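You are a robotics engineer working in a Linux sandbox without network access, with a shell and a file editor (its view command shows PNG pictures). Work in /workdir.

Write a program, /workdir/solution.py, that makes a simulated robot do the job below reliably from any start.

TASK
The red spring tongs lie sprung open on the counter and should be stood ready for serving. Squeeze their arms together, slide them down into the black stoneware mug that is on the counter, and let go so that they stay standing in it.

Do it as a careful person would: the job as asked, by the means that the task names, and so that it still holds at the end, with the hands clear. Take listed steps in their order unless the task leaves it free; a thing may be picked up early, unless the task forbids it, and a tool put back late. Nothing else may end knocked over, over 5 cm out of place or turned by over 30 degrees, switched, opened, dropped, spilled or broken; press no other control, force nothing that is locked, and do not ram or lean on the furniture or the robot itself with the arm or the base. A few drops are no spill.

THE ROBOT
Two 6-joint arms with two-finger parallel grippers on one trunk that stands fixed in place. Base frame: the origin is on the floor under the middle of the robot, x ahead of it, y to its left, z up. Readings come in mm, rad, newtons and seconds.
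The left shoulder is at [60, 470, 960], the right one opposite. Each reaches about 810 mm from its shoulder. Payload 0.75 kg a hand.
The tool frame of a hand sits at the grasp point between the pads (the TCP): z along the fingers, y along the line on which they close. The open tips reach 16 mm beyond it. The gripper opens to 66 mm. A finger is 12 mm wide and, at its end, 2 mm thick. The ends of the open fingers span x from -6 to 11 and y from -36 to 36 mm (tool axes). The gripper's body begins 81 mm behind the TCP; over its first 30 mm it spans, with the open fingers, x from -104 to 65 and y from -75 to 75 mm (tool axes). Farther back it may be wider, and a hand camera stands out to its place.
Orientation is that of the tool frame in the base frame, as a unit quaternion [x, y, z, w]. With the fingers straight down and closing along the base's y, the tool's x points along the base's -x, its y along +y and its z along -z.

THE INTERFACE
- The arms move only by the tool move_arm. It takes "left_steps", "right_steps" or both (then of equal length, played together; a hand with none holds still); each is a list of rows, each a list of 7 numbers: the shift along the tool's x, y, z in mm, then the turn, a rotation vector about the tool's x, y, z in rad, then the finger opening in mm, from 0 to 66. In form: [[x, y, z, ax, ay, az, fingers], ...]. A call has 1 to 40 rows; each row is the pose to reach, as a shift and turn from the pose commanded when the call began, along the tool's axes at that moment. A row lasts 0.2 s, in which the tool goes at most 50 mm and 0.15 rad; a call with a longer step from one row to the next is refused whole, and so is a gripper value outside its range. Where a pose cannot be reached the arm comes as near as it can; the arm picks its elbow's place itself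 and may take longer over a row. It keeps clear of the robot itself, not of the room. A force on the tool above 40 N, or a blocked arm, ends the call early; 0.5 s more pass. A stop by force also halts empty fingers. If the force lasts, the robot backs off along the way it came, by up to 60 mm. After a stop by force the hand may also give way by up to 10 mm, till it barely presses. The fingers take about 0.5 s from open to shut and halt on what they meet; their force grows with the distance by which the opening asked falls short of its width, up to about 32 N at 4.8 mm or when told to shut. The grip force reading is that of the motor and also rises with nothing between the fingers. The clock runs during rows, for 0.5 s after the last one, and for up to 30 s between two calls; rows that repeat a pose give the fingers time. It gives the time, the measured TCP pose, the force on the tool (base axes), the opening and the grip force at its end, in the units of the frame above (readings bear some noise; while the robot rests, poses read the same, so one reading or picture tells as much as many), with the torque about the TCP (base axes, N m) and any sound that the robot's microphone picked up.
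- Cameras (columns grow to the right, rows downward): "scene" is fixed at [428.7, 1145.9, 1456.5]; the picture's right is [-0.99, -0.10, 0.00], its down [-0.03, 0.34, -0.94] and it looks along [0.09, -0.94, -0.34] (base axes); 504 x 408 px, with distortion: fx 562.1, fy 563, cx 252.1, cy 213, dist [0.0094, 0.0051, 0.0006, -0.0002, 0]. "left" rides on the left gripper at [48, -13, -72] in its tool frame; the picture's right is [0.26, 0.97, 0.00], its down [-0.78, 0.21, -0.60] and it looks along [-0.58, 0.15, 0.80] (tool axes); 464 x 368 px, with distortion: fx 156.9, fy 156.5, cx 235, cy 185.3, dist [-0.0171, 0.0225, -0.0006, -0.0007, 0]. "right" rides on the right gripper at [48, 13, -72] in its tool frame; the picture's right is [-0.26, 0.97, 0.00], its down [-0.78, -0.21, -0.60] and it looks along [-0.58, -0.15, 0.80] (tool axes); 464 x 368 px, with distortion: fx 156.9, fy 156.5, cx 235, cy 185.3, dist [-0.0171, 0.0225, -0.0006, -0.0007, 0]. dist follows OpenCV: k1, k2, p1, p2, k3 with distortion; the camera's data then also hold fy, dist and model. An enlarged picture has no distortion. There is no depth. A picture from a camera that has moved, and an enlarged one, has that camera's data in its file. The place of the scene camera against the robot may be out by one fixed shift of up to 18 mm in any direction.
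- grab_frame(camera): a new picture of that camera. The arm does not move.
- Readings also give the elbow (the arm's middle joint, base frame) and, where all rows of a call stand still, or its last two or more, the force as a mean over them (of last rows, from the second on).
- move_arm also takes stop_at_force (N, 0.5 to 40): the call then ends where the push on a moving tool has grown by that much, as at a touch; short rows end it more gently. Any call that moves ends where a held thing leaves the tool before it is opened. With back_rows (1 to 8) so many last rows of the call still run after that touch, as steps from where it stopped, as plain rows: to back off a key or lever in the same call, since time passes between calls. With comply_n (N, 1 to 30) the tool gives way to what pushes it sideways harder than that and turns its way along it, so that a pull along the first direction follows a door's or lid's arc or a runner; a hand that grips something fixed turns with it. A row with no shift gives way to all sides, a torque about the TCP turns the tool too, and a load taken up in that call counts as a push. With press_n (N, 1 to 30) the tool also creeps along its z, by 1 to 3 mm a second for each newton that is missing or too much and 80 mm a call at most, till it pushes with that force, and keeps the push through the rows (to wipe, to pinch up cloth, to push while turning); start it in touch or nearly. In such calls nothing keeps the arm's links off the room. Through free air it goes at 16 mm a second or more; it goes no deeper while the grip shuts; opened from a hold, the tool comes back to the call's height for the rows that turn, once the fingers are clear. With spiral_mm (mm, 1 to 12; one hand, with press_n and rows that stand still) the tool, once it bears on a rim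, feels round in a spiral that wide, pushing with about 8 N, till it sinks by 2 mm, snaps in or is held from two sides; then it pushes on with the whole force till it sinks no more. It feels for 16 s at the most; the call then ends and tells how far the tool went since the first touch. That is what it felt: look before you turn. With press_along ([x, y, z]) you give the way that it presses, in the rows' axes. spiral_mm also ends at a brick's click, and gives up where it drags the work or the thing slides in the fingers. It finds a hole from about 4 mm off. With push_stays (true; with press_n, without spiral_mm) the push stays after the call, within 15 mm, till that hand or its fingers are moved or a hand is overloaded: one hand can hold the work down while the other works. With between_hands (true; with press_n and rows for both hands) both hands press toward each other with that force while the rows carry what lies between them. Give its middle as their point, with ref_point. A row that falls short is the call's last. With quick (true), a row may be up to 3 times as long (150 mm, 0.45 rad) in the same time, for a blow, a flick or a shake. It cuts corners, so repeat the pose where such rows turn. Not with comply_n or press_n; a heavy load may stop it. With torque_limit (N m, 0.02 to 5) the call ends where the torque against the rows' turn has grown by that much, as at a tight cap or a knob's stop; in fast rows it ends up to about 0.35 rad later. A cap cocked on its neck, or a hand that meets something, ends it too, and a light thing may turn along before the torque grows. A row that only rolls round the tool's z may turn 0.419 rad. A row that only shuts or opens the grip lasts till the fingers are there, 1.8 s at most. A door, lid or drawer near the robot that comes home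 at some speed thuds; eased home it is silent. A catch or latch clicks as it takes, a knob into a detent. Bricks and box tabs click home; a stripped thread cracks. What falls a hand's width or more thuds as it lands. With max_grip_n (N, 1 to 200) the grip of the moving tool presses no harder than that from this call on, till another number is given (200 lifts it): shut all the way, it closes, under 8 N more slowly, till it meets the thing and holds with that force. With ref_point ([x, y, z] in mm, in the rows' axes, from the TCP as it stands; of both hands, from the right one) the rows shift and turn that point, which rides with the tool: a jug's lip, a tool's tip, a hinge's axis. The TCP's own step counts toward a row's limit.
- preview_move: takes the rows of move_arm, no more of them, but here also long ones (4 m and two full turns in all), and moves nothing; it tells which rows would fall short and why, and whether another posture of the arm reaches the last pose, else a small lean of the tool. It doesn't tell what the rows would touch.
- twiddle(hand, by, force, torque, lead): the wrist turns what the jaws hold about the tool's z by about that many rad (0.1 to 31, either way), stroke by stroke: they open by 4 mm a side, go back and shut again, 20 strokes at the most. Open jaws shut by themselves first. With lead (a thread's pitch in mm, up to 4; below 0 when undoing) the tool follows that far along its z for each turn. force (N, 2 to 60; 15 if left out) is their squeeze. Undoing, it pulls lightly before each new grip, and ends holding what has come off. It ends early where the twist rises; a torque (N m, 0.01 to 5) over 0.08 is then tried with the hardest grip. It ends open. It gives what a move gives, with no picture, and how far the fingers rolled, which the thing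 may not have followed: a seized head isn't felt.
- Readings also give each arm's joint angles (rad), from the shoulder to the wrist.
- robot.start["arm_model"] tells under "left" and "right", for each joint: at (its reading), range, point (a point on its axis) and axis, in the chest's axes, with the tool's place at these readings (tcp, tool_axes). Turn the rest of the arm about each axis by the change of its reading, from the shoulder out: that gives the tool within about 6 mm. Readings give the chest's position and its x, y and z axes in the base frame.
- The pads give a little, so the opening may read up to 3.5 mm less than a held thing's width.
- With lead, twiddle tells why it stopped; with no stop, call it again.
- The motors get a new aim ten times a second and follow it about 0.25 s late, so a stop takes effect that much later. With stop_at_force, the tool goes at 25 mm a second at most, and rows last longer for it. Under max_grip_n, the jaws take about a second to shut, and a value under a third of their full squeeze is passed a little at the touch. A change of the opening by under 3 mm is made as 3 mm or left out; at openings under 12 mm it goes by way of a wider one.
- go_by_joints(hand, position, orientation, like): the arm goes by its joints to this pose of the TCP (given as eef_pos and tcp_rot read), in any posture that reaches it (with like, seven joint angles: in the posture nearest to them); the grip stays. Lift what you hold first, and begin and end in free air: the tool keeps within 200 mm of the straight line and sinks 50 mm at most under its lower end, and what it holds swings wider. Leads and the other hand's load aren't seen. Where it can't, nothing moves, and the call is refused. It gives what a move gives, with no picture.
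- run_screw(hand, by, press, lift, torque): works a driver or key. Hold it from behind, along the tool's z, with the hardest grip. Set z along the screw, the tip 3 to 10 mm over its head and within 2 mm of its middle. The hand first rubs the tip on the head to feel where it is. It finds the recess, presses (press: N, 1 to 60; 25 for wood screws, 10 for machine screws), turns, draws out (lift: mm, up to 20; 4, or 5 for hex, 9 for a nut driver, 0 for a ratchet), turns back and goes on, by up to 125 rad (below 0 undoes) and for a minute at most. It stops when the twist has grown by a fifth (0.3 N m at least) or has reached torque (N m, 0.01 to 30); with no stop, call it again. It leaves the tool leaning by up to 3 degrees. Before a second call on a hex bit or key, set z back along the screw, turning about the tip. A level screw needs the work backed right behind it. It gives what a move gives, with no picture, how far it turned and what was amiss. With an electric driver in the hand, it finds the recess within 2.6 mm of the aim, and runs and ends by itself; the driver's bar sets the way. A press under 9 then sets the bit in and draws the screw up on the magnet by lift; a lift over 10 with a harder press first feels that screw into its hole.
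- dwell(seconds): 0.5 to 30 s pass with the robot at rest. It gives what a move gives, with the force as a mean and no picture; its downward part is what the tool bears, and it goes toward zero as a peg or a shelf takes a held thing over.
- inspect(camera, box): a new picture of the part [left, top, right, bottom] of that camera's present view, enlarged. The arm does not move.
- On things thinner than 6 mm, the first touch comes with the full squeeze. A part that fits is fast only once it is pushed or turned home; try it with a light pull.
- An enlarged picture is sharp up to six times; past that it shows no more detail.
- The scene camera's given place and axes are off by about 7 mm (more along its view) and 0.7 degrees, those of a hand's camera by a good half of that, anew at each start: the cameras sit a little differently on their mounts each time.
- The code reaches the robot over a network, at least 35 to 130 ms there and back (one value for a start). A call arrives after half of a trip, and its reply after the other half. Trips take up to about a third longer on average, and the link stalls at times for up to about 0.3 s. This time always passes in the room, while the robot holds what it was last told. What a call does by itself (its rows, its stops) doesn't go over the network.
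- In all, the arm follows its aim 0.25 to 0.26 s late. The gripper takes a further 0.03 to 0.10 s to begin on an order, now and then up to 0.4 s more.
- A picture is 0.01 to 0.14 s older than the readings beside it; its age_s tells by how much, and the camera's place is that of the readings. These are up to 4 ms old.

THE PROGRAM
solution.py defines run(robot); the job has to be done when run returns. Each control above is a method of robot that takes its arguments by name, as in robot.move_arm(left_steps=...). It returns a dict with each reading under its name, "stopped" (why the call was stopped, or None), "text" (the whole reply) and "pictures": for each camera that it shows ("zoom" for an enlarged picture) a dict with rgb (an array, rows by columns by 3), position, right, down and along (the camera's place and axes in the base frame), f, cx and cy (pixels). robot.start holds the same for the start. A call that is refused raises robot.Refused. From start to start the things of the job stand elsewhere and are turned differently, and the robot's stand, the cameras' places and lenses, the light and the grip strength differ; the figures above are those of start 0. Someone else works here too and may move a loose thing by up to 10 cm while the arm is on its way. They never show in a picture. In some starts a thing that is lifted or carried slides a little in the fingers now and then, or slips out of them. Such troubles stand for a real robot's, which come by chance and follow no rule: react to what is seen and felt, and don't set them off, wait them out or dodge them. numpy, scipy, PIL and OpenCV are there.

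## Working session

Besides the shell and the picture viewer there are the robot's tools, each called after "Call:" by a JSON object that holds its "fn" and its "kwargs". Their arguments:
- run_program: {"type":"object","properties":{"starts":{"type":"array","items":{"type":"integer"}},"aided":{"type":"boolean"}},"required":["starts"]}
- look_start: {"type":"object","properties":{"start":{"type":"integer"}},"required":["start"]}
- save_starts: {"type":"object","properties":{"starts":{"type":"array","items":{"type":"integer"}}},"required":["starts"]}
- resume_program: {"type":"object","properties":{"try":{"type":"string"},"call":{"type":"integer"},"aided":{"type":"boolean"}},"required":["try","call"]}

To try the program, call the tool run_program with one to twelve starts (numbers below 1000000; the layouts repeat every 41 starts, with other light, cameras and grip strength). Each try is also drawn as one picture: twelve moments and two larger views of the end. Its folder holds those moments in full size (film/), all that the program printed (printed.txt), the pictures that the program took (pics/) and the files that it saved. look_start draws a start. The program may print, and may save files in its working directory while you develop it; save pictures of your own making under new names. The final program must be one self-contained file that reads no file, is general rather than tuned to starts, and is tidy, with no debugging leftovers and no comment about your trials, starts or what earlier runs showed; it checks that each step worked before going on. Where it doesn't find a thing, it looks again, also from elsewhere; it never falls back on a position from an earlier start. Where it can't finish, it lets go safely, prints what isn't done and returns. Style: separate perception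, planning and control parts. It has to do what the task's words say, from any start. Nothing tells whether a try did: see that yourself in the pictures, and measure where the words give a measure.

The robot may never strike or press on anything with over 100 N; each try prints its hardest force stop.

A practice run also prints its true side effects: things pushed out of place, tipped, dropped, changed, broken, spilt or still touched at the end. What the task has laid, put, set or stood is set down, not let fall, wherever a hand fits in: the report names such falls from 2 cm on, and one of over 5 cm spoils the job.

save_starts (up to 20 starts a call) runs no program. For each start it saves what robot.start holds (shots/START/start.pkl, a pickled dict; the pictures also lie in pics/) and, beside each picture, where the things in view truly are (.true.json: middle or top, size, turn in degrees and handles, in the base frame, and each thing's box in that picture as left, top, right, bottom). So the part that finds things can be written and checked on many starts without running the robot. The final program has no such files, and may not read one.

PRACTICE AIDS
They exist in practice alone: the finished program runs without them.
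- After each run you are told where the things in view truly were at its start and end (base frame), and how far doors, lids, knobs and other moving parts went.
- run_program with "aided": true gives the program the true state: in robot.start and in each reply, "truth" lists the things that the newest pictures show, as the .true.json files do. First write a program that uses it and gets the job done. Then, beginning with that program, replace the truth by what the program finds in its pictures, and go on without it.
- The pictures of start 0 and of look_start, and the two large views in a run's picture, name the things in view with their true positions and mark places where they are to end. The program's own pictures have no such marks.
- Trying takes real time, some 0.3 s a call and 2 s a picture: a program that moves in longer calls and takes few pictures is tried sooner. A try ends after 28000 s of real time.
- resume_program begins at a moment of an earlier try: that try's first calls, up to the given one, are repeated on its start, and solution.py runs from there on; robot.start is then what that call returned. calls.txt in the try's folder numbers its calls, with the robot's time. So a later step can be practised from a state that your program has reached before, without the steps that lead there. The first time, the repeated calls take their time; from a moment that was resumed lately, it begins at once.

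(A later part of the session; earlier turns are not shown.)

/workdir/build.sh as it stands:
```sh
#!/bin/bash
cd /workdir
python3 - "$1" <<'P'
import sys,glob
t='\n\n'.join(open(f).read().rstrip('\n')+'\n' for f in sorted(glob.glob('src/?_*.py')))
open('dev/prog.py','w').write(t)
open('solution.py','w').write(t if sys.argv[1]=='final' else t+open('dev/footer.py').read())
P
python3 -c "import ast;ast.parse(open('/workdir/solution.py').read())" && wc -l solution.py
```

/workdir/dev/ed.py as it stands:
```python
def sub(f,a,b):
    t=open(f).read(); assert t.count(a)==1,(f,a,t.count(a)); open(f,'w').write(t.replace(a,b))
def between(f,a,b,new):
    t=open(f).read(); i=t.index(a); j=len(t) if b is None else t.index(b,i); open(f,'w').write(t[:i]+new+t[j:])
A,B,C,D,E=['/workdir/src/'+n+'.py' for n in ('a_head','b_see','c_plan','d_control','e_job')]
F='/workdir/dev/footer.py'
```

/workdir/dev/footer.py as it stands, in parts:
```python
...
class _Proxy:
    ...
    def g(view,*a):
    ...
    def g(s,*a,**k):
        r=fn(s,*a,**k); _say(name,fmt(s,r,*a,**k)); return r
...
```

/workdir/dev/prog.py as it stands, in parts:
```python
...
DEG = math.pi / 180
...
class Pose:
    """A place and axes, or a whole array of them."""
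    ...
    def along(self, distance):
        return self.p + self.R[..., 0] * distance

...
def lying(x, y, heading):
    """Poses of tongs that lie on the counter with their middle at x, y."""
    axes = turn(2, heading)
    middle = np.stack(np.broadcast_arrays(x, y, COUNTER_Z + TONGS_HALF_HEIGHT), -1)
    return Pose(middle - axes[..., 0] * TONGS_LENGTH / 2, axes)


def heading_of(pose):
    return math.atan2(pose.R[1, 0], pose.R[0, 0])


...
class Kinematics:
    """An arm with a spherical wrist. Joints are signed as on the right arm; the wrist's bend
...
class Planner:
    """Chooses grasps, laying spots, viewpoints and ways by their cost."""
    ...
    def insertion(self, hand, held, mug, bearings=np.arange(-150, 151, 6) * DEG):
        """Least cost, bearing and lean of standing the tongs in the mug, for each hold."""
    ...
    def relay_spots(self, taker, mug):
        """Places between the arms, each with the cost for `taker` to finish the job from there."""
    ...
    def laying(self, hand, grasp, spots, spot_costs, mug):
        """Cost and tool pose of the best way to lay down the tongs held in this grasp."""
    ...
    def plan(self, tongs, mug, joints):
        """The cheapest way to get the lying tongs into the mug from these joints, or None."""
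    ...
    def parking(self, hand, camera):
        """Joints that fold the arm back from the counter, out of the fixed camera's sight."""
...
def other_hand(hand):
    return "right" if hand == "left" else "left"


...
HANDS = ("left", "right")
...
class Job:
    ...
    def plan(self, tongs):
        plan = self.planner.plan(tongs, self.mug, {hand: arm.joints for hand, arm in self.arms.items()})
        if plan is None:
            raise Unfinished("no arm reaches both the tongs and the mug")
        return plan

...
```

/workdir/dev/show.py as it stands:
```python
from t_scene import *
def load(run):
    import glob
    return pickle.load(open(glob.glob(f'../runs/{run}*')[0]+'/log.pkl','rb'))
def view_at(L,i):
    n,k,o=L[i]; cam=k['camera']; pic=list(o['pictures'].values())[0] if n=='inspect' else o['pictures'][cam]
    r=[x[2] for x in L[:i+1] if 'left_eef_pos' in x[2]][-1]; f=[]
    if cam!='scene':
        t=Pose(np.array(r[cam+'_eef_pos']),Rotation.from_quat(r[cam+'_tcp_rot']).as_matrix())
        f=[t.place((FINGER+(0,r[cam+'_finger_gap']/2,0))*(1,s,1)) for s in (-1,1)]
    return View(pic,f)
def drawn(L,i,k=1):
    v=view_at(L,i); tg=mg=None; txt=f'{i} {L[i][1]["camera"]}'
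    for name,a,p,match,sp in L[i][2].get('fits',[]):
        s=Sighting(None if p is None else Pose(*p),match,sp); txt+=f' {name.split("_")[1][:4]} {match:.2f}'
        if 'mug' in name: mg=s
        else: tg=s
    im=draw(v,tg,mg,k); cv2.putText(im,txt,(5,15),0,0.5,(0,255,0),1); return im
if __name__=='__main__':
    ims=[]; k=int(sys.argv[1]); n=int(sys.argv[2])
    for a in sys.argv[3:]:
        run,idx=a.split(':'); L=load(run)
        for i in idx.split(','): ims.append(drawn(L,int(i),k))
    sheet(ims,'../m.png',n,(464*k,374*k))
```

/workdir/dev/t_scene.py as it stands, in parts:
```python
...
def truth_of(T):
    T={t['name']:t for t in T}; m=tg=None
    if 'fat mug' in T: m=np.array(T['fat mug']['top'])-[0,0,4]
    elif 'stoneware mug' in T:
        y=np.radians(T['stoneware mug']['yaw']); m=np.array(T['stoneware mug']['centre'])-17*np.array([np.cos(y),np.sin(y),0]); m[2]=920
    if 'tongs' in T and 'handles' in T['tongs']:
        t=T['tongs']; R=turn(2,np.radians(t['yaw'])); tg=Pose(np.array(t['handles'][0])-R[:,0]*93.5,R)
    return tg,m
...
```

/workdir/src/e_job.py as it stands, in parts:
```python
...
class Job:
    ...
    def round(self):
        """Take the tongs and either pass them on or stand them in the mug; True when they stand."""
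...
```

View /workdir/runs/013_start2/film.png

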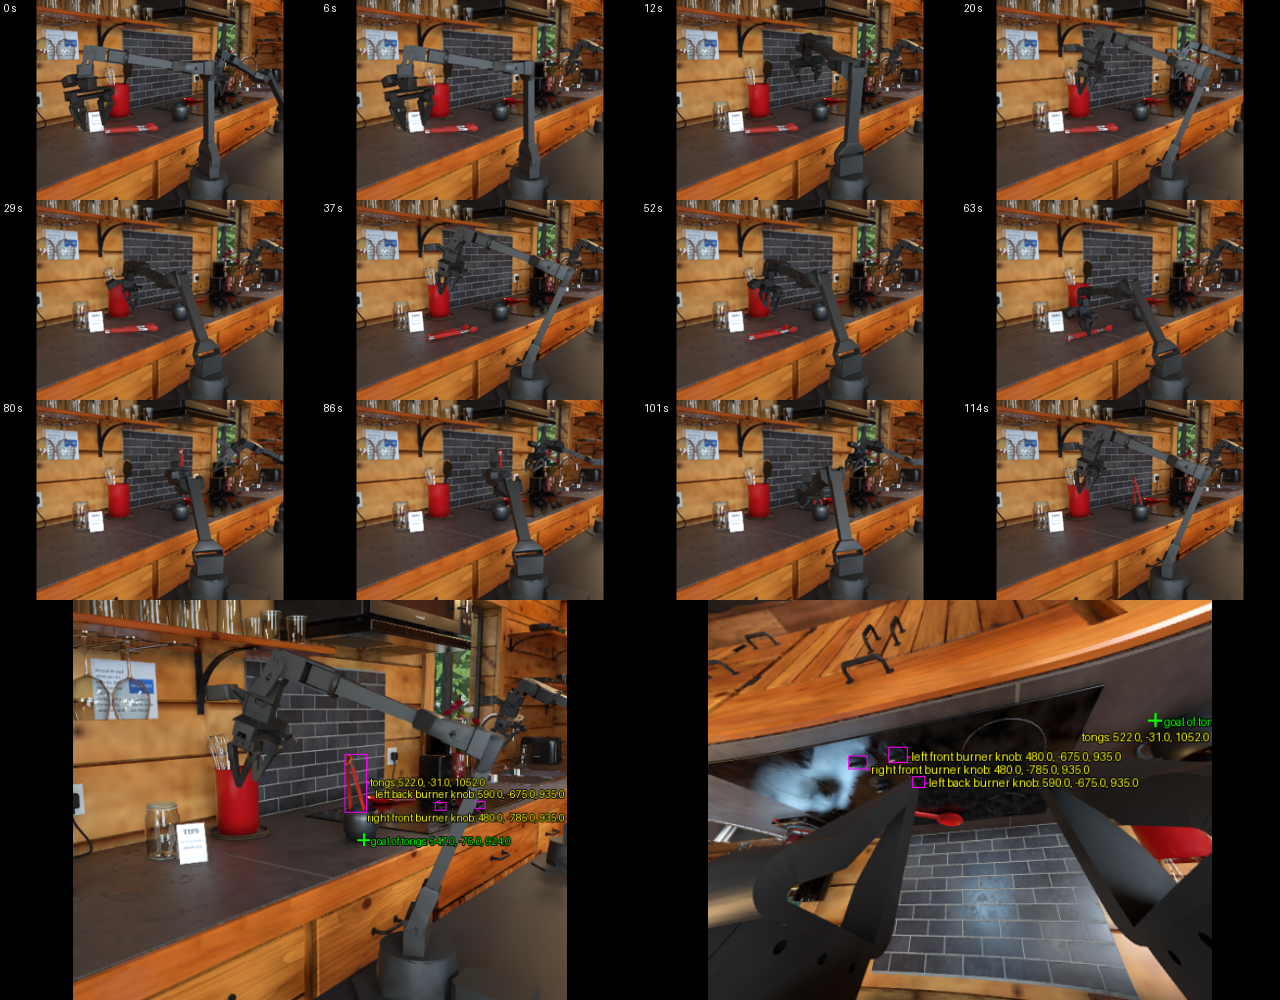

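```bash
cd /workdir/dev; python3 - <<'P'
import pickle
L=pickle.load(open('../runs/013_start2/log.pkl','rb'))
seq=[(i,t) for i,(n,k,o) in enumerate(L) for t in o.get('truth',[]) if t['name']=='tongs']
print(seq[0]);print(seq[-1])
print([t for t in L[0][2]['truth'] if 'mug' in t['name']])
P
```

```text
(0, {'name': 'tongs', 'centre': [615.0, 273.0, 935.0], 'size': [269.0, 45.0, 30.0], 'yaw': -123.0, 'tilt': 0, 'foot_top_z': [920.0, 950.0], 'handles': [[620.0, 308.0, 935.0]]})
(61, {'name': 'tongs', 'centre': [522.0, -31.0, 1052.0], 'size': [269.0, 45.0, 30.0], 'yaw': -71.0, 'tilt': 117, 'foot_top_z': [925.0, 1179.0], 'handles': [[531.0, -13.0, 1080.0]]})
[{'name': 'fat mug', 'top': [547.0, -75.0, 924.0], 'size': [49.0, 49.0], 'yaw': -79.0}, {'name': 'stoneware mug', 'centre': [550.0, -92.0, 966.0], 'size': [140.0, 101.0, 92.0], 'yaw': -79.0, 'tilt': 0, 'foot_top_z': [920.0, 1012.0]}]
```

```bash
cd /workdir/dev; cat > t_final.py <<'P'
from show import *
import glob,os
for d in sorted(sum([glob.glob('../runs/'+a+'*') for a in sys.argv[1:]],[])):
    L=pickle.load(open(d+'/log.pkl','rb'))
    seq=[(i,t) for i,(n,k,o) in enumerate(L) for t in o.get('truth',[]) if t['name']=='tongs']
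    mugs=[t for i,(n,k,o) in enumerate(L) for t in o.get('truth',[]) if t['name']=='fat mug']
    held=[(i,t) for i,t in seq if L[i][0]=='inspect' and any('held' in f[0] or 'stays' in f[0] for f in L[i][2].get('fits',[]))]
    i,t=seq[-1]; j,h=held[-1]
    m=np.array(mugs[-1]['top'])
    f=lambda t:f"lean {t['tilt']-90:3d} foot {t['foot_top_z'][0]-920:2.0f} top {t['foot_top_z'][1]-920:.0f} mid {(np.array(t['centre'])-m).round()}"
    print(os.path.basename(d),'held:',f(h),'| end:',f(t))
P
python3 t_final.py 010 011 012 013
```

```text
010_start0 held: lean  15 foot 22 top 293 mid [-26.   2. 153.] | end: lean  23 foot  5 top 266 mid [-40. -24. 131.]
010_start1 held: lean  -4 foot 35 top 309 mid [  4. -11. 168.] | end: lean  -4 foot  7 top 281 mid [  1. -25. 140.]
010_start2 held: lean   9 foot 29 top 303 mid [ -8.  13. 162.] | end: lean  28 foot  6 top 259 mid [-32.  38. 128.]
010_start5 held: lean  16 foot 22 top 292 mid [-10. -31. 153.] | end: lean  27 foot  4 top 259 mid [-13. -48. 128.]
010_start6 held: lean   8 foot 37 top 311 mid [  6.  21. 170.] | end: lean  23 foot  4 top 264 mid [-24.  42. 130.]
010_start8 held: lean  -5 foot 36 top 310 mid [  9.   4. 169.] | end: lean  -1 foot  7 top 280 mid [  3.   5. 140.]
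011_start0 held: lean  15 foot  3 top 274 mid [-29.  -1. 135.] | end: lean  27 foot  5 top 259 mid [-46. -18. 128.]
011_start10 held: lean  10 foot 13 top 287 mid [-17.   1. 146.] | end: lean  24 foot 12 top 272 mid [-43. -15. 138.]
011_start11 held: lean  -5 foot  3 top 278 mid [  9.   1. 137.] | end: lean -27 foot  6 top 260 mid [ 44. -21. 129.]
011_start5 held: lean  12 foot  4 top 276 mid [-24.  -5. 136.] | end: lean  27 foot  5 top 260 mid [-46. -19. 129.]
011_start8 held: lean  -4 foot  7 top 280 mid [  5.   9. 139.] | end: lean  -4 foot  7 top 282 mid [  7.   7. 141.]
011_start9 held: lean  -5 foot  8 top 282 mid [ 11.  -6. 141.] | end: lean -23 foot  5 top 269 mid [ 33. -33. 133.]
012_start12 held: lean   7 foot  4 top 277 mid [-13.  -7. 136.] | end: lean  22 foot  7 top 270 mid [-27. -30. 135.]
012_start19 held: lean  10 foot  3 top 277 mid [-17.   6. 136.] | end: lean  28 foot  7 top 260 mid [-52.   6. 129.]
012_start2 held: lean   0 foot 13 top 284 mid [ -4.   1. 145.] | end: lean  21 foot 12 top 275 mid [-10. -45. 139.]
012_start21 held: lean  -3 foot 12 top 286 mid [  2.   9. 145.] | end: lean   3 foot 11 top 282 mid [ -2. -11. 143.]
012_start27 held: lean  -3 foot  4 top 278 mid [  0.  -6. 137.] | end: lean   0 foot  3 top 276 mid [ -3. -21. 136.]
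012_start28 held: lean  -5 foot  3 top 278 mid [ -4.  -9. 137.] | end: lean   1 foot  4 top 275 mid [-11.   2. 135.]
012_start4 held: lean   1 foot  9 top 282 mid [  0.   8. 142.] | end: lean   4 foot 10 top 282 mid [ -9.  -4. 142.]
012_start9 held: lean  -3 foot  3 top 277 mid [  9.  -8. 136.] | end: lean  -5 foot  4 top 277 mid [  4. -18. 136.]
013_start13 held: lean   1 foot  5 top 277 mid [  4.  14. 137.] | end: lean  -2 foot  7 top 281 mid [  4.   8. 140.]
013_start14 held: lean  10 foot 11 top 285 mid [ -3.  16. 144.] | end: lean  26 foot 12 top 266 mid [-22.  44. 135.]
013_start15 held: lean  -1 foot  4 top 278 mid [ -2.   6. 137.] | end: lean   0 foot  5 top 275 mid [  0.  -7. 136.]
013_start16 held: lean  -1 foot  7 top 279 mid [  3.   5. 139.] | end: lean -23 foot  4 top 264 mid [ 45. -18. 130.]
013_start17 held: lean   8 foot  3 top 278 mid [-13.   8. 137.] | end: lean  27 foot  5 top 260 mid [-48.   9. 129.]
013_start18 held: lean  -2 foot  4 top 276 mid [  4.  10. 136.] | end: lean  -1 foot  6 top 277 mid [  1.  -1. 138.]
013_start2 held: lean   8 foot  3 top 278 mid [ -4.  16. 137.] | end: lean  27 foot  5 top 259 mid [-25.  44. 128.]
013_start20 held: lean   9 foot  8 top 282 mid [-14.   6. 141.] | end: lean  22 foot  4 top 268 mid [-46.   0. 132.]
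013_start21 held: lean   4 foot  6 top 279 mid [  4.   9. 138.] | end: lean  25 foot  8 top 266 mid [ -8.  46. 133.]
013_start4 held: lean   0 foot  3 top 276 mid [ -2.   2. 136.] | end: lean   5 foot  3 top 277 mid [-35.   3. 136.]
```

```bash
cd /workdir/dev; cat t_plan.py; grep -n "lean - 4" ../src/c_plan.py
```

```text
from t_scene import *
def stats(P,h,w,held,m,others):
    c,r=P.arms[h].balls(w,held); lo,be=room_gaps(c,r)
    return f"[low{lo.min():.0f} beh{be.min():.0f} oth{ball_gap(c,r,others).min():.0f} mug{cylinder_gap(c,r,m,90,92).min():.0f} x{P.arms[h].forward(w).p[:,0].min():.0f} z{P.arms[h].forward(w).p[:,2].max():.0f}]"
for i in (map(int,sys.argv[1:]) if len(sys.argv)>1 else range(31)):
    s=pickle.load(open(f'../shots/{i}/start.pkl','rb'))
    tg,m=truth_of(sum([json.load(open(f'../shots/{i}/pics/000_{c}.true.json'))['things'] for c in ('scene','left','right')],[]))
    P=Planner({h:Kinematics(s['arm_model'][h],np.array(s['chest position'])) for h in HANDS})
    out=f'{i} '; t0=time.time()
    for leg in range(3):
        J={h:P.parking(h,np.array(s['pictures']['scene']['position'])) for h in HANDS}
        p=P.plan(tg,m,J)
        if p is None: out+='NONE'; break
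        g=p.grasp; h=p.hand; o=other_hand(h); A=P.arms[h]; others=P.arms[o].balls(J[o]); tool=tg@g.tool()
        out+=f'| {h[0]} s{g.station:.0f} p{g.pitch/DEG:.0f} r{g.roll/DEG:.0f} f{g.flip/3:.0f} '
        ab=P.lifted(h,backed_off(tool,HOVER),75,m); w=P.way(h,J[h],A.inverse(ab),None,m,others); #out+=stats(P,h,w,None,m,others)
        up=P.lifted(h,tool,105,m,g.held()); out+=f'up{(up.p-tool.p).round()}'
        if not p.relay:
            c,b,l=P.insertion(h,g.held(),m)
            q=A.inverse(upright(m,b,l,ENTRY_HEIGHT)@g.held().inverse())
            w=P.way(h,A.inverse(up),q,g.held(),m,others); out+=stats(P,h,w,g.held(),m,others)
            out+=f' INS c{c:.1f} b{b/DEG:.0f} l{l/DEG:.0f}'
            v=P.viewpoint(o,m+np.outer([150,260,370],UP),320,32*DEG,b+np.array([-90,90])*DEG,A.balls(q,g.held()))
            if v is None: out+=' NOVIEW'; break
            d=m+UP*150-P.arms[o].forward(v).place([HAND_CAMERA])[0]
            out+=f' view d{np.linalg.norm(d):.0f} rel{wrapped(math.atan2(d[1],d[0])-b)/DEG:.0f}'
            v2=P.viewpoint(o,m+np.outer([150,260,370],UP),320,32*DEG,b+np.array([-90,90])*DEG,A.balls(q,g.held()),unit(d))
            if v2 is not None:
                d2=m+UP*150-P.arms[o].forward(v2).place([HAND_CAMERA])[0]; out+=f' / d{np.linalg.norm(d2):.0f} rel{wrapped(math.atan2(d2[1],d2[0])-b)/DEG:.0f} x{np.arccos(unit(d)@unit(d2))/DEG:.0f}'
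            bt=upright(m,b,l,4)@g.held().inverse(); lv=P.leaving(h,bt,m)
            out+=f' leave{(lv.p-bt.p).round()} gap{ball_gap(*A.balls(A.inverse(lv)),standing_room(m)):.0f} st{A.strain(A.inverse(lv)):.0f}'
            break
        c,tool=P.laying(h,g,*P.relay_spots(o,m),m); tg=tool@g.held(); tg=lying(*tg.along(130)[:2],heading_of(tg))
        w=P.way(h,A.inverse(up),A.inverse(P.lifted(h,backed_off(tool,HOVER),75,m,g.held())),g.held(),m,others); out+=stats(P,h,w,g.held(),m,others)
    print(out,f'{time.time()-t0:.1f}s')
219:                + short_of(-jump, -0.5, 0.3, -1.1) + ((lean - 4 * DEG) / (10 * DEG)) ** 2
```

```bash
cd /workdir/dev; cat > t_lean.py <<'P'
import sys,re
src=open('prog.py').read().replace('((lean - 4 * DEG) / (10 * DEG)) ** 2',sys.argv[1])
from t_scene import truth_of
import pickle,json
exec(src)
out=[]
for i in range(31):
    s=pickle.load(open(f'../shots/{i}/start.pkl','rb'))
    tg,m=truth_of(sum([json.load(open(f'../shots/{i}/pics/000_{c}.true.json'))['things'] for c in ('scene','left','right')],[]))
    tg=Pose(tg.p,tg.R)
    P=Planner({h:Kinematics(s['arm_model'][h],np.array(s['chest position'])) for h in HANDS})
    for leg in range(3):
        J={h:P.parking(h,np.array(s['pictures']['scene']['position'])) for h in HANDS}
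        p=P.plan(tg,m,J); g=p.grasp; h=p.hand; o=other_hand(h)
        if not p.relay:
            c,b,l=P.insertion(h,g.held(),m); out.append(f'{i}:{"R"*leg}{h[0]} p{g.pitch/DEG:.0f} l{l/DEG:.0f}'); break
        c,tool=P.laying(h,g,*P.relay_spots(o,m),m); tg=tool@g.held(); tg=lying(*tg.along(130)[:2],heading_of(tg))
print(sys.argv[1]); print(' | '.join(out))
P
(python3 t_lean.py '((lean - 4 * DEG) / (10 * DEG)) ** 2' > /tmp/a1 &  python3 t_lean.py '((lean - 1 * DEG) / (6 * DEG)) ** 2' > /tmp/a2 & python3 t_lean.py '(lean / (4 * DEG)) ** 2' > /tmp/a3; wait); cat /tmp/a1 /tmp/a2 /tmp/a3
```

```text
((lean - 4 * DEG) / (10 * DEG)) ** 2
0:Rr p5 l-16 | 1:l p5 l4 | 2:l p0 l-8 | 3:r p20 l4 | 4:l p15 l0 | 5:Rr p5 l0 | 6:l p10 l-4 | 7:Rr p20 l4 | 8:r p30 l0 | 9:r p15 l4 | 10:Rr p15 l-4 | 11:Rr p20 l4 | 12:Rr p0 l-8 | 13:l p5 l-8 | 14:l p5 l-8 | 15:Rr p10 l4 | 16:Rr p25 l4 | 17:l p-5 l-4 | 18:r p35 l0 | 19:l p5 l-8 | 20:l p-5 l-8 | 21:l p-5 l-4 | 22:l p25 l-16 | 23:Rr p20 l4 | 24:l p10 l-16 | 25:Rr p25 l4 | 26:l p5 l0 | 27:l p5 l4 | 28:l p5 l4 | 29:l p10 l-12 | 30:Rr p25 l0
((lean - 1 * DEG) / (6 * DEG)) ** 2
0:Rr p-5 l-8 | 1:l p10 l0 | 2:l p0 l-8 | 3:r p20 l0 | 4:l p15 l0 | 5:Rr p5 l0 | 6:l p10 l-4 | 7:Rr p20 l0 | 8:r p30 l0 | 9:r p15 l0 | 10:Rr p10 l0 | 11:Rr p20 l0 | 12:Rr p0 l-4 | 13:l p0 l-4 | 14:l p5 l-4 | 15:Rr p25 l0 | 16:Rr p25 l0 | 17:l p-5 l-4 | 18:r p35 l0 | 19:l p0 l-4 | 20:Rr p25 l0 | 21:l p-5 l-4 | 22:l p20 l-8 | 23:Rr p20 l0 | 24:Rr p25 l0 | 25:Rr p25 l0 | 26:l p5 l0 | 27:l p10 l0 | 28:l p10 l0 | 29:l p0 l-8 | 30:Rr p25 l0
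(lean / (4 * DEG)) ** 2
0:Rr p-5 l-8 | 1:l p10 l0 | 2:Rr p20 l0 | 3:r p20 l0 | 4:l p15 l0 | 5:Rr p5 l0 | 6:l p5 l0 | 7:Rr p20 l0 | 8:r p30 l0 | 9:r p15 l0 | 10:Rr p10 l0 | 11:Rr p20 l0 | 12:Rr p0 l-4 | 13:l p0 l-4 | 14:l p5 l-4 | 15:Rr p25 l0 | 16:Rr p25 l0 | 17:l p-5 l-4 | 18:r p35 l0 | 19:l p0 l-4 | 20:Rr p25 l0 | 21:l p-5 l0 | 22:l p20 l-8 | 23:Rr p20 l0 | 24:Rr p25 l0 | 25:Rr p25 l0 | 26:l p5 l0 | 27:l p10 l0 | 28:l p10 l0 | 29:l p-5 l-4 | 30:Rr p25 l0
```

```bash
cd /workdir; python3 - <<'P'
import sys; sys.path.insert(0,'/workdir/dev')
from ed import *
sub(C,'((lean - 4 * DEG) / (10 * DEG)) ** 2','(lean / (6 * DEG)) ** 2')
P
./build.sh dev
```

```text
1651 solution.py
```

Call:
{"fn": "run_program", "kwargs": {"starts": [22,23,24,25,26,29,30,41,42,44], "aided": true}}

```text
start 22: the program ran to its end; ended at 92 s after 44 calls; force stops 0; side effects: tips card tipped; tips card was pushed out of place; picture: runs/014_start22/film.png
truly, at the start (base frame, mm): tongs middle [603.0, 184.0, 935.0], turned 9.0 degrees; fat mug top [551.0, -55.0, 924.0], turned 123.0 degrees; stoneware mug middle [542.0, -41.0, 966.0], turned 123.0 degrees
truly, at the end (base frame, mm): tongs middle [517.0, -21.0, 1053.0], turned -54.0 degrees; fat mug top [551.0, -55.0, 924.0], turned 124.0 degrees; left front burner knob middle [480.0, -725.0, 935.0], turned to 0.0 degrees (shut 0.0, open 240.0)
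truly, parts that move: left front burner knob turns from 0 (shut) to 240 (open) degrees: 0 at the start, 0 to 0 on the way, 0 at the end; top cutlery drawer slides from 0 (shut) to 420 (open) mm: 0 at the start, 0 to 0 on the way, 0 at the end
Starting over: the tongs moved away from under the hand.
Done: the tongs stand in the mug.

start 23: the program ran to its end; ended at 178 s after 68 calls; force stops 0; side effects: none; picture: runs/014_start23/film.png
truly, at the start (base frame, mm): tongs middle [495.0, 88.0, 935.0], turned 180.0 degrees; stoneware mug middle [490.0, -159.0, 966.0], turned -152.0 degrees; pod drawer middle [744.0, 693.0, 1194.0], slid to 0.0 (shut 0.0, open 85.0); coffee drawer middle [536.0, 602.0, 747.0], slid to 0.0 (shut 0.0, open 420.0)
truly, at the end (base frame, mm): tongs middle [484.0, -194.0, 1055.0], turned 56.0 degrees; left front burner knob middle [430.0, -725.0, 935.0], turned to 0.0 degrees (shut 0.0, open 240.0); right front burner knob middle [430.0, -835.0, 935.0], turned to 0.0 degrees (shut 0.0, open 240.0); left back burner knob middle [540.0, -725.0, 935.0], turned to 0.0 degrees (shut 0.0, open 240.0); right back burner knob middle [540.0, -835.0, 935.0], turned to 0.0 degrees (shut 0.0, open 240.0)
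truly, parts that move: pod drawer slides from 0 (shut) to 85 (open) mm: 0 at the start, 0 to 0 on the way, 0 at the end; coffee drawer slides from 0 (shut) to 420 (open) mm: 0 at the start, 0 to 0 on the way, 0 at the end; left back burner knob turns from 0 (shut) to 240 (open) degrees: 0 at the start, 0 to 0 on the way, 0 at the end; top cutlery drawer slides from 0 (shut) to 420 (open) mm: 0 at the start, 0 to 0 on the way, 0 at the end; left front burner knob turns from 0 (shut) to 240 (open) degrees: 0 at the start, 0 to 0 on the way, 0 at the end; right front burner knob turns from 0 (shut) to 240 (open) degrees: 0 at the start, 0 to 0 on the way, 0 at the end; right back burner knob turns from 0 (shut) to 240 (open) degrees: 0 at the start, 0 to 0 on the way, 0 at the end
Done: the tongs stand in the mug.

start 24: the program ran to its end; ended at 135 s after 61 calls; force stops 0; side effects: none; picture: runs/014_start24/film.png
truly, at the start (base frame, mm): tongs middle [451.0, 222.0, 935.0], turned 46.0 degrees; fat mug top [458.0, -159.0, 924.0], turned 169.0 degrees; stoneware mug middle [441.0, -156.0, 966.0], turned 169.0 degrees; tent card middle [701.0, 315.0, 968.0], turned -118.0 degrees
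truly, at the end (base frame, mm): tongs middle [457.0, -166.0, 1060.0], turned 73.0 degrees; left front burner knob middle [430.0, -725.0, 935.0], turned to 0.0 degrees (shut 0.0, open 240.0); right front burner knob middle [430.0, -835.0, 935.0], turned to 0.0 degrees (shut 0.0, open 240.0); right back burner knob middle [540.0, -835.0, 935.0], turned to 0.0 degrees (shut 0.0, open 240.0)
truly, parts that move: left front burner knob turns from 0 (shut) to 240 (open) degrees: 0 at the start, 0 to 0 on the way, 0 at the end; right front burner knob turns from 0 (shut) to 240 (open) degrees: 0 at the start, 0 to 0 on the way, 0 at the end; top cutlery drawer slides from 0 (shut) to 420 (open) mm: 0 at the start, 0 to 0 on the way, 0 at the end; coffee drawer slides from 0 (shut) to 420 (open) mm: 0 at the start, 0 to 0 on the way, 0 at the end; right back burner knob turns from 0 (shut) to 240 (open) degrees: 0 at the start, 0 to 0 on the way, 0 at the end
Done: the tongs stand in the mug.

start 25: the program ran to its end; ended at 127 s after 62 calls; force stops 0; side effects: none; picture: runs/014_start25/film.png
truly, at the start (base frame, mm): tongs middle [454.0, 62.0, 935.0], turned -173.0 degrees; fat mug top [514.0, -192.0, 924.0], turned 41.0 degrees; stoneware mug middle [527.0, -181.0, 966.0], turned 41.0 degrees
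truly, at the end (base frame, mm): tongs middle [509.0, -201.0, 1059.0], turned 49.0 degrees; fat mug top [514.0, -192.0, 924.0], turned 41.0 degrees; left front burner knob middle [430.0, -825.0, 935.0], turned to 0.0 degrees (shut 0.0, open 240.0); left back burner knob middle [540.0, -825.0, 935.0], turned to 0.0 degrees (shut 0.0, open 240.0)
truly, parts that move: left front burner knob turns from 0 (shut) to 240 (open) degrees: 0 at the start, 0 to 0 on the way, 0 at the end; top cutlery drawer slides from 0 (shut) to 420 (open) mm: 0 at the start, 0 to 0 on the way, 0 at the end; left back burner knob turns from 0 (shut) to 240 (open) degrees: 0 at the start, 0 to 0 on the way, 0 at the end
Done: the tongs stand in the mug.

start 26: the program ran to its end; ended at 93 s after 45 calls; force stops 0; side effects: none; picture: runs/014_start26/film.png
truly, at the start (base frame, mm): tongs middle [593.0, 228.0, 935.0], turned -123.0 degrees; stoneware mug middle [513.0, -20.0, 966.0], turned 136.0 degrees; coffee drawer middle [536.0, 702.0, 747.0], slid to 0.0 (shut 0.0, open 420.0)
truly, at the end (base frame, mm): tongs middle [477.0, -27.0, 1053.0], turned -16.0 degrees; fat mug top [525.0, -31.0, 924.0], turned 136.0 degrees; left front burner knob middle [430.0, -625.0, 935.0], turned to 0.0 degrees (shut 0.0, open 240.0); left back burner knob middle [540.0, -625.0, 935.0], turned to 0.0 degrees (shut 0.0, open 240.0); right front burner knob middle [430.0, -735.0, 935.0], turned to 0.0 degrees (shut 0.0, open 240.0); right back burner knob middle [540.0, -735.0, 935.0], turned to 0.0 degrees (shut 0.0, open 240.0)
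truly, parts that move: coffee drawer slides from 0 (shut) to 420 (open) mm: 0 at the start, 0 to 0 on the way, 0 at the end; left front burner knob turns from 0 (shut) to 240 (open) degrees: 0 at the start, 0 to 0 on the way, 0 at the end; right front burner knob turns from 0 (shut) to 240 (open) degrees: 0 at the start, 0 to 0 on the way, 0 at the end; top cutlery drawer slides from 0 (shut) to 420 (open) mm: 0 at the start, 0 to 0 on the way, 0 at the end; left back burner knob turns from 0 (shut) to 240 (open) degrees: 0 at the start, 0 to 0 on the way, 0 at the end; right back burner knob turns from 0 (shut) to 240 (open) degrees: 0 at the start, 0 to 0 on the way, 0 at the end
Starting over: the tongs moved away from under the hand.
Done: the tongs stand in the mug.

start 29: the program ran to its end; ended at 82 s after 38 calls; force stops 0; side effects: none; picture: runs/014_start29/film.png
truly, at the start (base frame, mm): tongs middle [461.0, 223.0, 935.0], turned -8.0 degrees; stoneware mug middle [622.0, -12.0, 966.0], turned 57.0 degrees
truly, at the end (base frame, mm): tongs middle [566.0, -12.0, 1052.0], turned -28.0 degrees; fat mug top [613.0, -26.0, 924.0], turned 57.0 degrees; left front burner knob middle [430.0, -725.0, 935.0], turned to 0.0 degrees (shut 0.0, open 240.0)
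truly, parts that move: left back burner knob turns from 0 (shut) to 240 (open) degrees: 0 at the start, 0 to 0 on the way, 0 at the end; top cutlery drawer slides from 0 (shut) to 420 (open) mm: 0 at the start, 0 to 0 on the way, 0 at the end; coffee drawer slides from 0 (shut) to 420 (open) mm: 0 at the start, 0 to 0 on the way, 0 at the end; left front burner knob turns from 0 (shut) to 240 (open) degrees: 0 at the start, 0 to 0 on the way, 0 at the end
Done: the tongs stand in the mug.

start 30: the program ran to its end; ended at 130 s after 67 calls; force stops 0; side effects: none; picture: runs/014_start30/film.png
truly, at the start (base frame, mm): tongs middle [484.0, 173.0, 935.0], turned -40.0 degrees; fat mug top [574.0, -102.0, 924.0], turned -150.0 degrees; stoneware mug middle [559.0, -111.0, 966.0], turned -150.0 degrees
truly, at the end (base frame, mm): tongs middle [578.0, -109.0, 1060.0], turned 112.0 degrees; fat mug top [574.0, -102.0, 924.0], turned -150.0 degrees; left front burner knob middle [430.0, -675.0, 935.0], turned to 0.0 degrees (shut 0.0, open 240.0); left back burner knob middle [540.0, -675.0, 935.0], turned to 0.0 degrees (shut 0.0, open 240.0); right front burner knob middle [430.0, -785.0, 935.0], turned to 0.0 degrees (shut 0.0, open 240.0)
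truly, parts that move: left front burner knob turns from 0 (shut) to 240 (open) degrees: 0 at the start, 0 to 0 on the way, 0 at the end; left back burner knob turns from 0 (shut) to 240 (open) degrees: 0 at the start, 0 to 0 on the way, 0 at the end; right front burner knob turns from 0 (shut) to 240 (open) degrees: 0 at the start, 0 to 0 on the way, 0 at the end; top cutlery drawer slides from 0 (shut) to 420 (open) mm: 0 at the start, 0 to 0 on the way, 0 at the end
Done: the tongs stand in the mug.

start 41: the program ran to its end; ended at 140 s after 73 calls; force stops 0; side effects: none; picture: runs/014_start41/film.png
truly, at the start (base frame, mm): tongs middle [602.0, 196.0, 935.0], turned -63.0 degrees; fat mug top [729.0, -130.0, 924.0], turned -85.0 degrees
truly, at the end (base frame, mm): tongs middle [686.0, -157.0, 1052.0], turned 23.0 degrees; fat mug top [729.0, -130.0, 924.0], turned -85.0 degrees; left front burner knob middle [480.0, -725.0, 935.0], turned to 0.0 degrees (shut 0.0, open 240.0)
truly, parts that move: left front burner knob turns from 0 (shut) to 240 (open) degrees: 0 at the start, 0 to 0 on the way, 0 at the end; top cutlery drawer slides from 0 (shut) to 420 (open) mm: 0 at the start, 0 to 0 on the way, 0 at the end; coffee drawer slides from 0 (shut) to 420 (open) mm: 0 at the start, 0 to 0 on the way, 0 at the end
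Done: the tongs stand in the mug.

start 42: the program ran to its end; ended at 94 s after 48 calls; force stops 0; side effects: none; picture: runs/014_start42/film.png
truly, at the start (base frame, mm): tongs middle [534.0, 268.0, 935.0], turned -54.0 degrees; stoneware mug middle [395.0, -7.0, 966.0], turned -154.0 degrees; tent card middle [748.0, 315.0, 968.0], turned -118.0 degrees
truly, at the end (base frame, mm): tongs middle [398.0, 0.0, 1059.0], turned -4.0 degrees; fat mug top [410.0, 0.0, 924.0], turned -154.0 degrees; left front burner knob middle [430.0, -725.0, 935.0], turned to 0.0 degrees (shut 0.0, open 240.0); left back burner knob middle [540.0, -725.0, 935.0], turned to 0.0 degrees (shut 0.0, open 240.0)
truly, parts that move: left front burner knob turns from 0 (shut) to 240 (open) degrees: 0 at the start, 0 to 0 on the way, 0 at the end; coffee drawer slides from 0 (shut) to 420 (open) mm: 0 at the start, 0 to 0 on the way, 0 at the end; top cutlery drawer slides from 0 (shut) to 420 (open) mm: 0 at the start, 0 to 0 on the way, 0 at the end; left back burner knob turns from 0 (shut) to 240 (open) degrees: 0 at the start, 0 to 0 on the way, 0 at the end
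Starting over: the tongs moved away from under the hand.
Done: the tongs stand in the mug.

start 44: the program ran to its end; ended at 94 s after 47 calls; force stops 0; side effects: none; picture: runs/014_start44/film.png
truly, at the start (base frame, mm): tongs middle [505.0, -68.0, 935.0], turned 16.0 degrees; stoneware mug middle [482.0, -277.0, 966.0], turned -142.0 degrees
truly, at the end (base frame, mm): tongs middle [492.0, -268.0, 1060.0], turned 104.0 degrees; left front burner knob middle [430.0, -775.0, 935.0], turned to 0.0 degrees (shut 0.0, open 240.0); right front burner knob middle [430.0, -885.0, 935.0], turned to 0.0 degrees (shut 0.0, open 240.0)
truly, parts that move: left front burner knob turns from 0 (shut) to 240 (open) degrees: 0 at the start, 0 to 0 on the way, 0 at the end; right front burner knob turns from 0 (shut) to 240 (open) degrees: 0 at the start, 0 to 0 on the way, 0 at the end; top cutlery drawer slides from 0 (shut) to 420 (open) mm: 0 at the start, 0 to 0 on the way, 0 at the end
Done: the tongs stand in the mug.
```

```bash
cd /workdir; head -40 runs/014_start22/events.txt | cut -c1-200; python3 - <<'P'
import pickle
L=pickle.load(open('/workdir/runs/014_start22/log.pkl','rb'))
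last=None
for i,(n,k,o) in enumerate(L):
    for t in o.get('truth',[]) or []:
        if t['name'] in('tongs',) and i<22 or 'card' in t['name']:
            s=(t['name'],t.get('centre'),t.get('yaw'),t.get('tilt'),t.get('size'))
            print(i,n,s)
P
```

```text
[1] find_mug scene grab 0.77 [546. -70. 942.] lean [0. 0.] err [ -5. -15.  22.] 0.4s
[2] find_mug left grab 0.27 [301. 532. 891.] lean [-0. -1.] err [-250.  587.  -29.] 0.0s
[3] find_mug right grab 0.92 [537. -53. 915.] lean [ 2. -1.] err [-14.   2.  -5.] 0.2s
[4] find_lying_tongs scene grab 0.75 [568. 147. 951.] dir [ 0.99  0.15 -0.01] sp 0.113 err [ -6. -18.  16.] 0.7s
[4] plan left s120 p20 r-7 f0 relay False
[5] follow right [ 296. -470. 1186.] err [-4.2 -0.4  5.6] q [ 0.  -0.6  1.7 -0.   1.6  0. ] F15 gap 66.0 t6.8
[6] follow left [ 536.  177. 1066.] err [1.1 0.5 0.7] q [-0.6  0.5  0.9  0.1  1.4 -0.8] F24 gap 66.0 t13.3
[7] find_lying_tongs left grab 0.93 [564. 165. 934.] dir [ 0.98  0.21 -0.02] sp 0.110 err [-10.  -0.  -1.] 0.1s
[7] plan left s120 p20 r-7 f0 relay False
[8] follow left [571. 171. 990.] err [ 0.5 -0.3  0.2] q [-0.6  0.7  0.9  0.2  1.3 -0.8] F21 gap 66.0 t15.9
[9] track_lying_tongs left grab 0.00  0.1s
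[10] follow left [ 531.  193. 1040.] err [-0.9 -0.9 -5.1] q [-0.6  0.5  1.   0.2  1.4 -0.8] F25 gap 66.0 t17.9
[11] follow left [ 295.  471. 1186.] err [-5.2  1.3  5.6] q [ 0.  -0.6  1.7 -0.   1.6  0. ] F13 gap 66.0 t22.4
[12] find_mug scene grab 0.77 [545. -69. 942.] lean [1. 0.] err [ -6. -14.  22.] 0.4s
[13] find_lying_tongs scene grab 0.80 [630. 117. 951.] dir [ 0.98  0.18 -0.  ] sp 0.113 err [ -6. -17.  16.] 0.7s
[13] plan left s105 p30 r-14 f0 relay False
[14] follow left [ 570.  150. 1058.] err [ 1.6  1.7 -8.2] q [-0.6  0.5  0.9  0.2  1.2 -0.9] F25 gap 66.0 t29.4
[15] find_lying_tongs left grab 0.87 [630. 135. 932.] dir [ 0.98  0.22 -0.04] sp 0.112 err [-6.  1. -3.] 0.1s
[15] plan left s105 p30 r-14 f0 relay False
[16] follow left [609. 143. 989.] err [ 0.9 -0.4  0.4] q [-0.6  0.7  0.8  0.2  1.1 -0.9] F19 gap 66.0 t32.1
[17] track_lying_tongs left grab 0.89 [631. 135. 933.] dir [ 0.97  0.22 -0.06] sp 0.115 err [-5.  1. -2.] 0.0s
[18] follow left [622. 140. 970.] err [-0.1 -0.7 -0.3] q [-0.6  0.8  0.7  0.2  1.2 -0.9] F31 gap 66.0 t33.9
[19] track_lying_tongs left grab 0.89 [632. 135. 934.] dir [ 0.97  0.22 -0.05] sp 0.112 err [-4.  1. -1.] 0.0s
[20] follow left [633. 140. 949.] err [-0.6  1.8 -2.7] q [-0.6  0.8  0.7  0.2  1.1 -0.9] F16 gap 66.0 t35.5
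[21] track_lying_tongs left grab 0.87 [632. 135. 934.] dir [ 0.97  0.22 -0.04] sp 0.110 err [-4.  1. -1.] 0.0s
[22] grip left gap 46.0 0.1
[23] touch_down [635. 139. 942.] F[ 13. -11.  16.] t40.2
[24] grip left gap 14.0 21.3
[25] follow left [ 570.  175. 1035.] err [-0.4 -3.6 -9.8] q [-0.6  0.5  1.1  0.2  1.1 -0.9] F25 gap 13.6 t44.1
[26] follow left [ 518.  -24. 1220.] err [-2.5  2.   7.2] q [-0.7  0.5  0.7 -0.5  0.7 -2.7] F26 gap 12.0 t52.1
[27] follow right [ 376. -140. 1219.] err [ 5.7  0.  -2.5] q [ 0.9 -0.1  1.3 -0.1  1.2  0.3] F16 gap 66.0 t56.5
[28] find_mug right insp 0.91 [530. -60. 924.] lean [ 2. -1.] err [-21.  -5.   4.] 0.1s
[28] find_held_tongs right insp 0.67 [ 517.  -36. 1220.] dir [ 0.12 -0.16 -0.98] sp -0.012 err [-11.  -9.  -4.] 0.3s
[28] corrected tips [  4.  -4. 145.] -> [ -3.  -3. 136.] spin [-0.  1.  0.] misfit 0.6 from [[2.0, -1.0, 132.0]] true foot 135.0 tilt 103
[29] follow right [ 463. -256. 1179.] err [ 0.2 -0.9 -0.3] q [ 0.1  0.1  1.4  0.9  1.4 -1.2] F3 gap 66.0 t60.8
[30] find_mug right insp 0.84 [547. -57. 936.] lean [ 1. -2.] err [-4. -2. 16.] 0.2s
[30] find_held_tongs right insp 0.73 [ 514.  -47. 1234.] dir [ 0.19 -0.12 -0.97] sp -0.016 err [-14. -19.  10.] 0.2s
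[30] corrected tips [  4.  -5. 145.] -> [ -1.  -3. 135.] spin [ 0.  1. -4.] misfit 2.8 from [[2.0, -1.0, 132.0], [-3.0, -5.0, 136.0]] true foot 135.0 tilt 103
[31] follow left [ 532.  -15. 1223.] err [-1.4  1.3  0.6] q [-0.7  0.6  0.7 -0.6  0.7 -2.6] F13 gap 12.0 t63.0
[32] find_mug right insp 0.88 [547. -58. 937.] lean [ 1. -2.] err [-4. -3. 17.] 0.1s
0 start ('tongs', [603.0, 184.0, 935.0], 9.0, 0, [269.0, 45.0, 30.0])
1 grab_frame ('tongs', [603.0, 184.0, 935.0], 9.0, 0, [269.0, 45.0, 30.0])
2 grab_frame ('tongs', [603.0, 184.0, 935.0], 9.0, 0, [269.0, 45.0, 30.0])
3 grab_frame ('tongs', [603.0, 184.0, 935.0], 9.0, 0, [269.0, 45.0, 30.0])
4 grab_frame ('tongs', [603.0, 184.0, 935.0], 9.0, 0, [269.0, 45.0, 30.0])
5 move_arm ('tongs', [603.0, 184.0, 935.0], 9.0, 0, [269.0, 45.0, 30.0])
6 move_arm ('tongs', [603.0, 184.0, 935.0], 9.0, 0, [269.0, 45.0, 30.0])
6 move_arm ('tent card', [835.0, 177.0, 968.0], -118.0, 0, [70.0, 60.0, 96.0])
7 grab_frame ('tongs', [603.0, 184.0, 935.0], 9.0, 0, [269.0, 45.0, 30.0])
7 grab_frame ('tent card', [835.0, 177.0, 968.0], -118.0, 0, [70.0, 60.0, 96.0])
8 move_arm ('tongs', [665.0, 153.0, 935.0], 9.0, 0, [269.0, 45.0, 30.0])
8 move_arm ('tent card', [835.0, 177.0, 968.0], -118.0, 0, [70.0, 60.0, 96.0])
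9 grab_frame ('tongs', [665.0, 153.0, 935.0], 9.0, 0, [269.0, 45.0, 30.0])
9 grab_frame ('tent card', [835.0, 177.0, 968.0], -118.0, 0, [70.0, 60.0, 96.0])
10 move_arm ('tongs', [665.0, 153.0, 935.0], 9.0, 0, [269.0, 45.0, 30.0])
10 move_arm ('tent card', [835.0, 177.0, 968.0], -118.0, 0, [70.0, 60.0, 96.0])
11 move_arm ('tongs', [665.0, 153.0, 935.0], 9.0, 0, [269.0, 45.0, 30.0])
12 grab_frame ('tongs', [665.0, 153.0, 935.0], 9.0, 0, [269.0, 45.0, 30.0])
13 grab_frame ('tongs', [665.0, 153.0, 935.0], 9.0, 0, [269.0, 45.0, 30.0])
14 move_arm ('tongs', [665.0, 153.0, 935.0], 9.0, 0, [269.0, 45.0, 30.0])
14 move_arm ('tent card', [835.0, 177.0, 968.0], -118.0, 0, [70.0, 60.0, 96.0])
15 grab_frame ('tongs', [665.0, 153.0, 935.0], 9.0, 0, [269.0, 45.0, 30.0])
15 grab_frame ('tent card', [835.0, 177.0, 968.0], -118.0, 0, [70.0, 60.0, 96.0])
16 move_arm ('tongs', [665.0, 153.0, 935.0], 9.0, 0, [269.0, 45.0, 30.0])
16 move_arm ('tent card', [835.0, 177.0, 968.0], -118.0, 0, [70.0, 60.0, 96.0])
17 grab_frame ('tongs', [665.0, 153.0, 935.0], 9.0, 0, [269.0, 45.0, 30.0])
17 grab_frame ('tent card', [835.0, 177.0, 968.0], -118.0, 0, [70.0, 60.0, 96.0])
18 move_arm ('tongs', [665.0, 153.0, 935.0], 9.0, 0, [269.0, 45.0, 30.0])
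18 move_arm ('tent card', [835.0, 177.0, 968.0], -118.0, 0, [70.0, 60.0, 96.0])
19 grab_frame ('tongs', [665.0, 153.0, 935.0], 9.0, 0, [269.0, 45.0, 30.0])
19 grab_frame ('tent card', [835.0, 177.0, 968.0], -118.0, 0, [70.0, 60.0, 96.0])
20 move_arm ('tongs', [665.0, 153.0, 935.0], 9.0, 0, [269.0, 45.0, 30.0])
20 move_arm ('tent card', [835.0, 177.0, 968.0], -118.0, 0, [70.0, 60.0, 96.0])
21 grab_frame ('tongs', [665.0, 153.0, 935.0], 9.0, 0, [269.0, 45.0, 30.0])
21 grab_frame ('tent card', [835.0, 177.0, 968.0], -118.0, 0, [70.0, 60.0, 96.0])
22 move_arm ('tent card', [835.0, 177.0, 968.0], -118.0, 0, [70.0, 60.0, 96.0])
23 move_arm ('tent card', [835.0, 177.0, 968.0], -118.0, 0, [70.0, 60.0, 96.0])
24 move_arm ('tent card', [833.0, 173.0, 982.0], -167.0, 32, [70.0, 60.0, 96.0])
25 move_arm ('tent card', [769.0, 203.0, 1076.0], -168.0, 32, [70.0, 60.0, 96.0])
26 move_arm ('tent card', [519.0, 86.0, 934.0], -153.0, 107, [70.0, 60.0, 96.0])
27 move_arm ('tent card', [519.0, 86.0, 934.0], -153.0, 107, [70.0, 60.0, 96.0])
28 inspect ('tent card', [519.0, 86.0, 934.0], -153.0, 107, [70.0, 60.0, 96.0])
29 move_arm ('tent card', [519.0, 86.0, 934.0], -153.0, 107, [70.0, 60.0, 96.0])
30 inspect ('tent card', [519.0, 86.0, 934.0], -153.0, 107, [70.0, 60.0, 96.0])
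31 move_arm ('tent card', [519.0, 86.0, 934.0], -153.0, 107, [70.0, 60.0, 96.0])
32 inspect ('tent card', [519.0, 86.0, 934.0], -153.0, 107, [70.0, 60.0, 96.0])
33 move_arm ('tent card', [519.0, 86.0, 934.0], -153.0, 107, [70.0, 60.0, 96.0])
34 inspect ('tent card', [519.0, 86.0, 934.0], -153.0, 107, [70.0, 60.0, 96.0])
35 move_arm ('tent card', [519.0, 86.0, 934.0], -153.0, 107, [70.0, 60.0, 96.0])
36 inspect ('tent card', [519.0, 86.0, 934.0], -153.0, 107, [70.0, 60.0, 96.0])
37 move_arm ('tent card', [519.0, 86.0, 934.0], -153.0, 107, [70.0, 60.0, 96.0])
38 move_arm ('tent card', [519.0, 86.0, 934.0], -153.0, 107, [70.0, 60.0, 96.0])
39 inspect ('tent card', [519.0, 86.0, 934.0], -153.0, 107, [70.0, 60.0, 96.0])
40 move_arm ('tent card', [519.0, 86.0, 934.0], -153.0, 107, [70.0, 60.0, 96.0])
41 move_arm ('tent card', [519.0, 86.0, 934.0], -153.0, 107, [70.0, 60.0, 96.0])
42 move_arm ('tent card', [519.0, 86.0, 934.0], -153.0, 107, [70.0, 60.0, 96.0])
43 inspect ('tent card', [519.0, 86.0, 934.0], -153.0, 107, [70.0, 60.0, 96.0])
```

View /workdir/runs/014_start22/film.png

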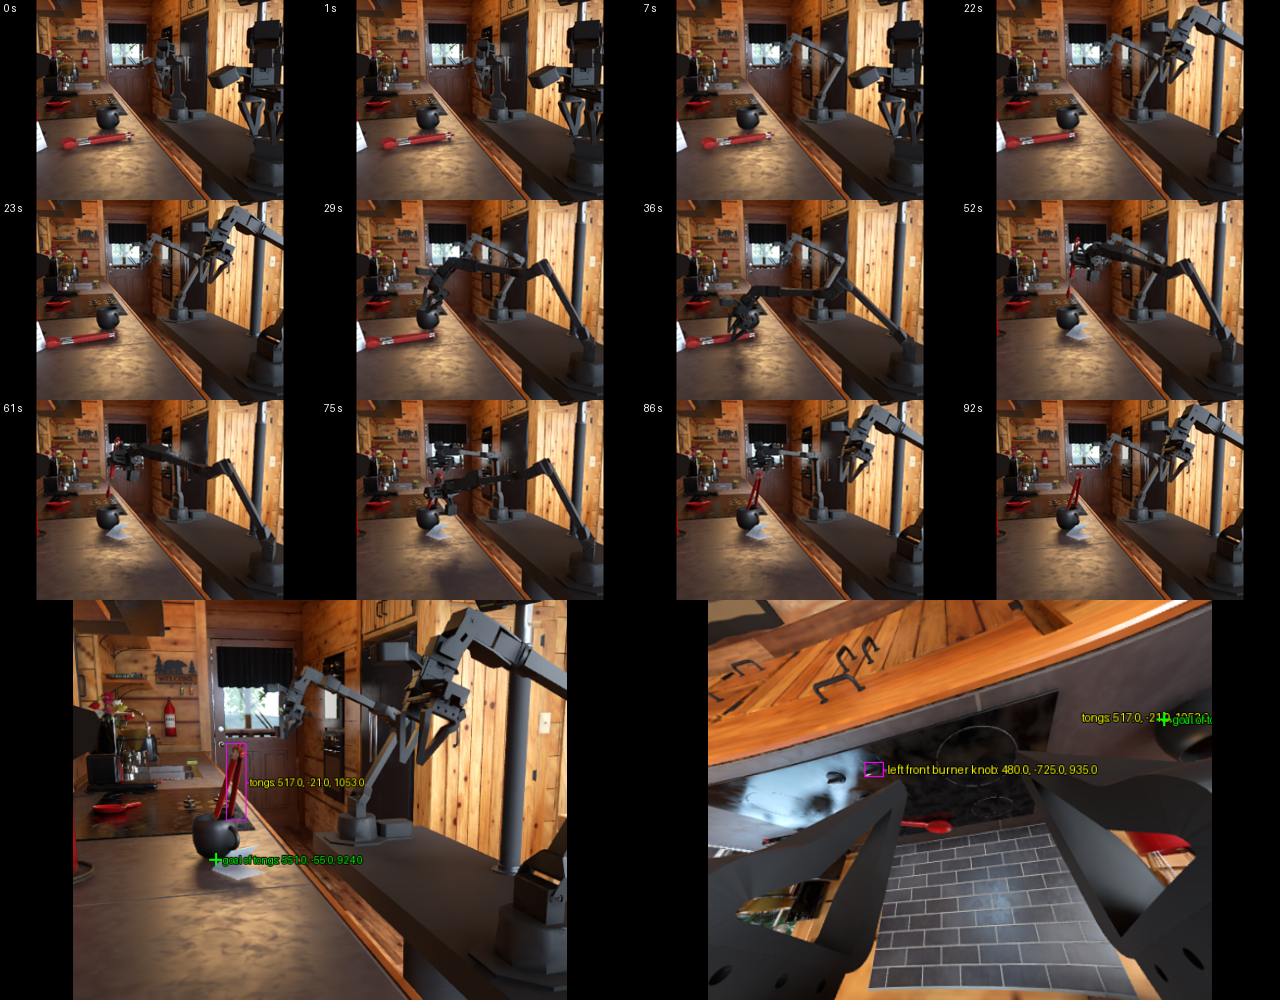

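```bash
cd /workdir/dev; python3 show.py 2 2 014_start22:13,15,17,21; ls ../runs/014_start22/pics | head -40 | tr '\n' ' '
```

```text
000_left.json 000_left.png 000_right.json 000_right.png 000_scene.json 000_scene.png 001_scene.json 001_scene.png 002_left.json 002_left.png 003_right.json 003_right.png 004_scene.json 004_scene.png 009_left.json 009_left.png 011_left.json 011_left.png 015_scene.json 015_scene.png 016_scene.json 016_scene.png 019_left.json 019_left.png 021_left.json 021_left.png 023_left.json 023_left.png 026_left.json 026_left.png 035_zoom.json 035_zoom.png 038_zoom.json 038_zoom.png 040_zoom.json 040_zoom.png 042_zoom.json 042_zoom.png 045_zoom.json 045_zoom.png 
```

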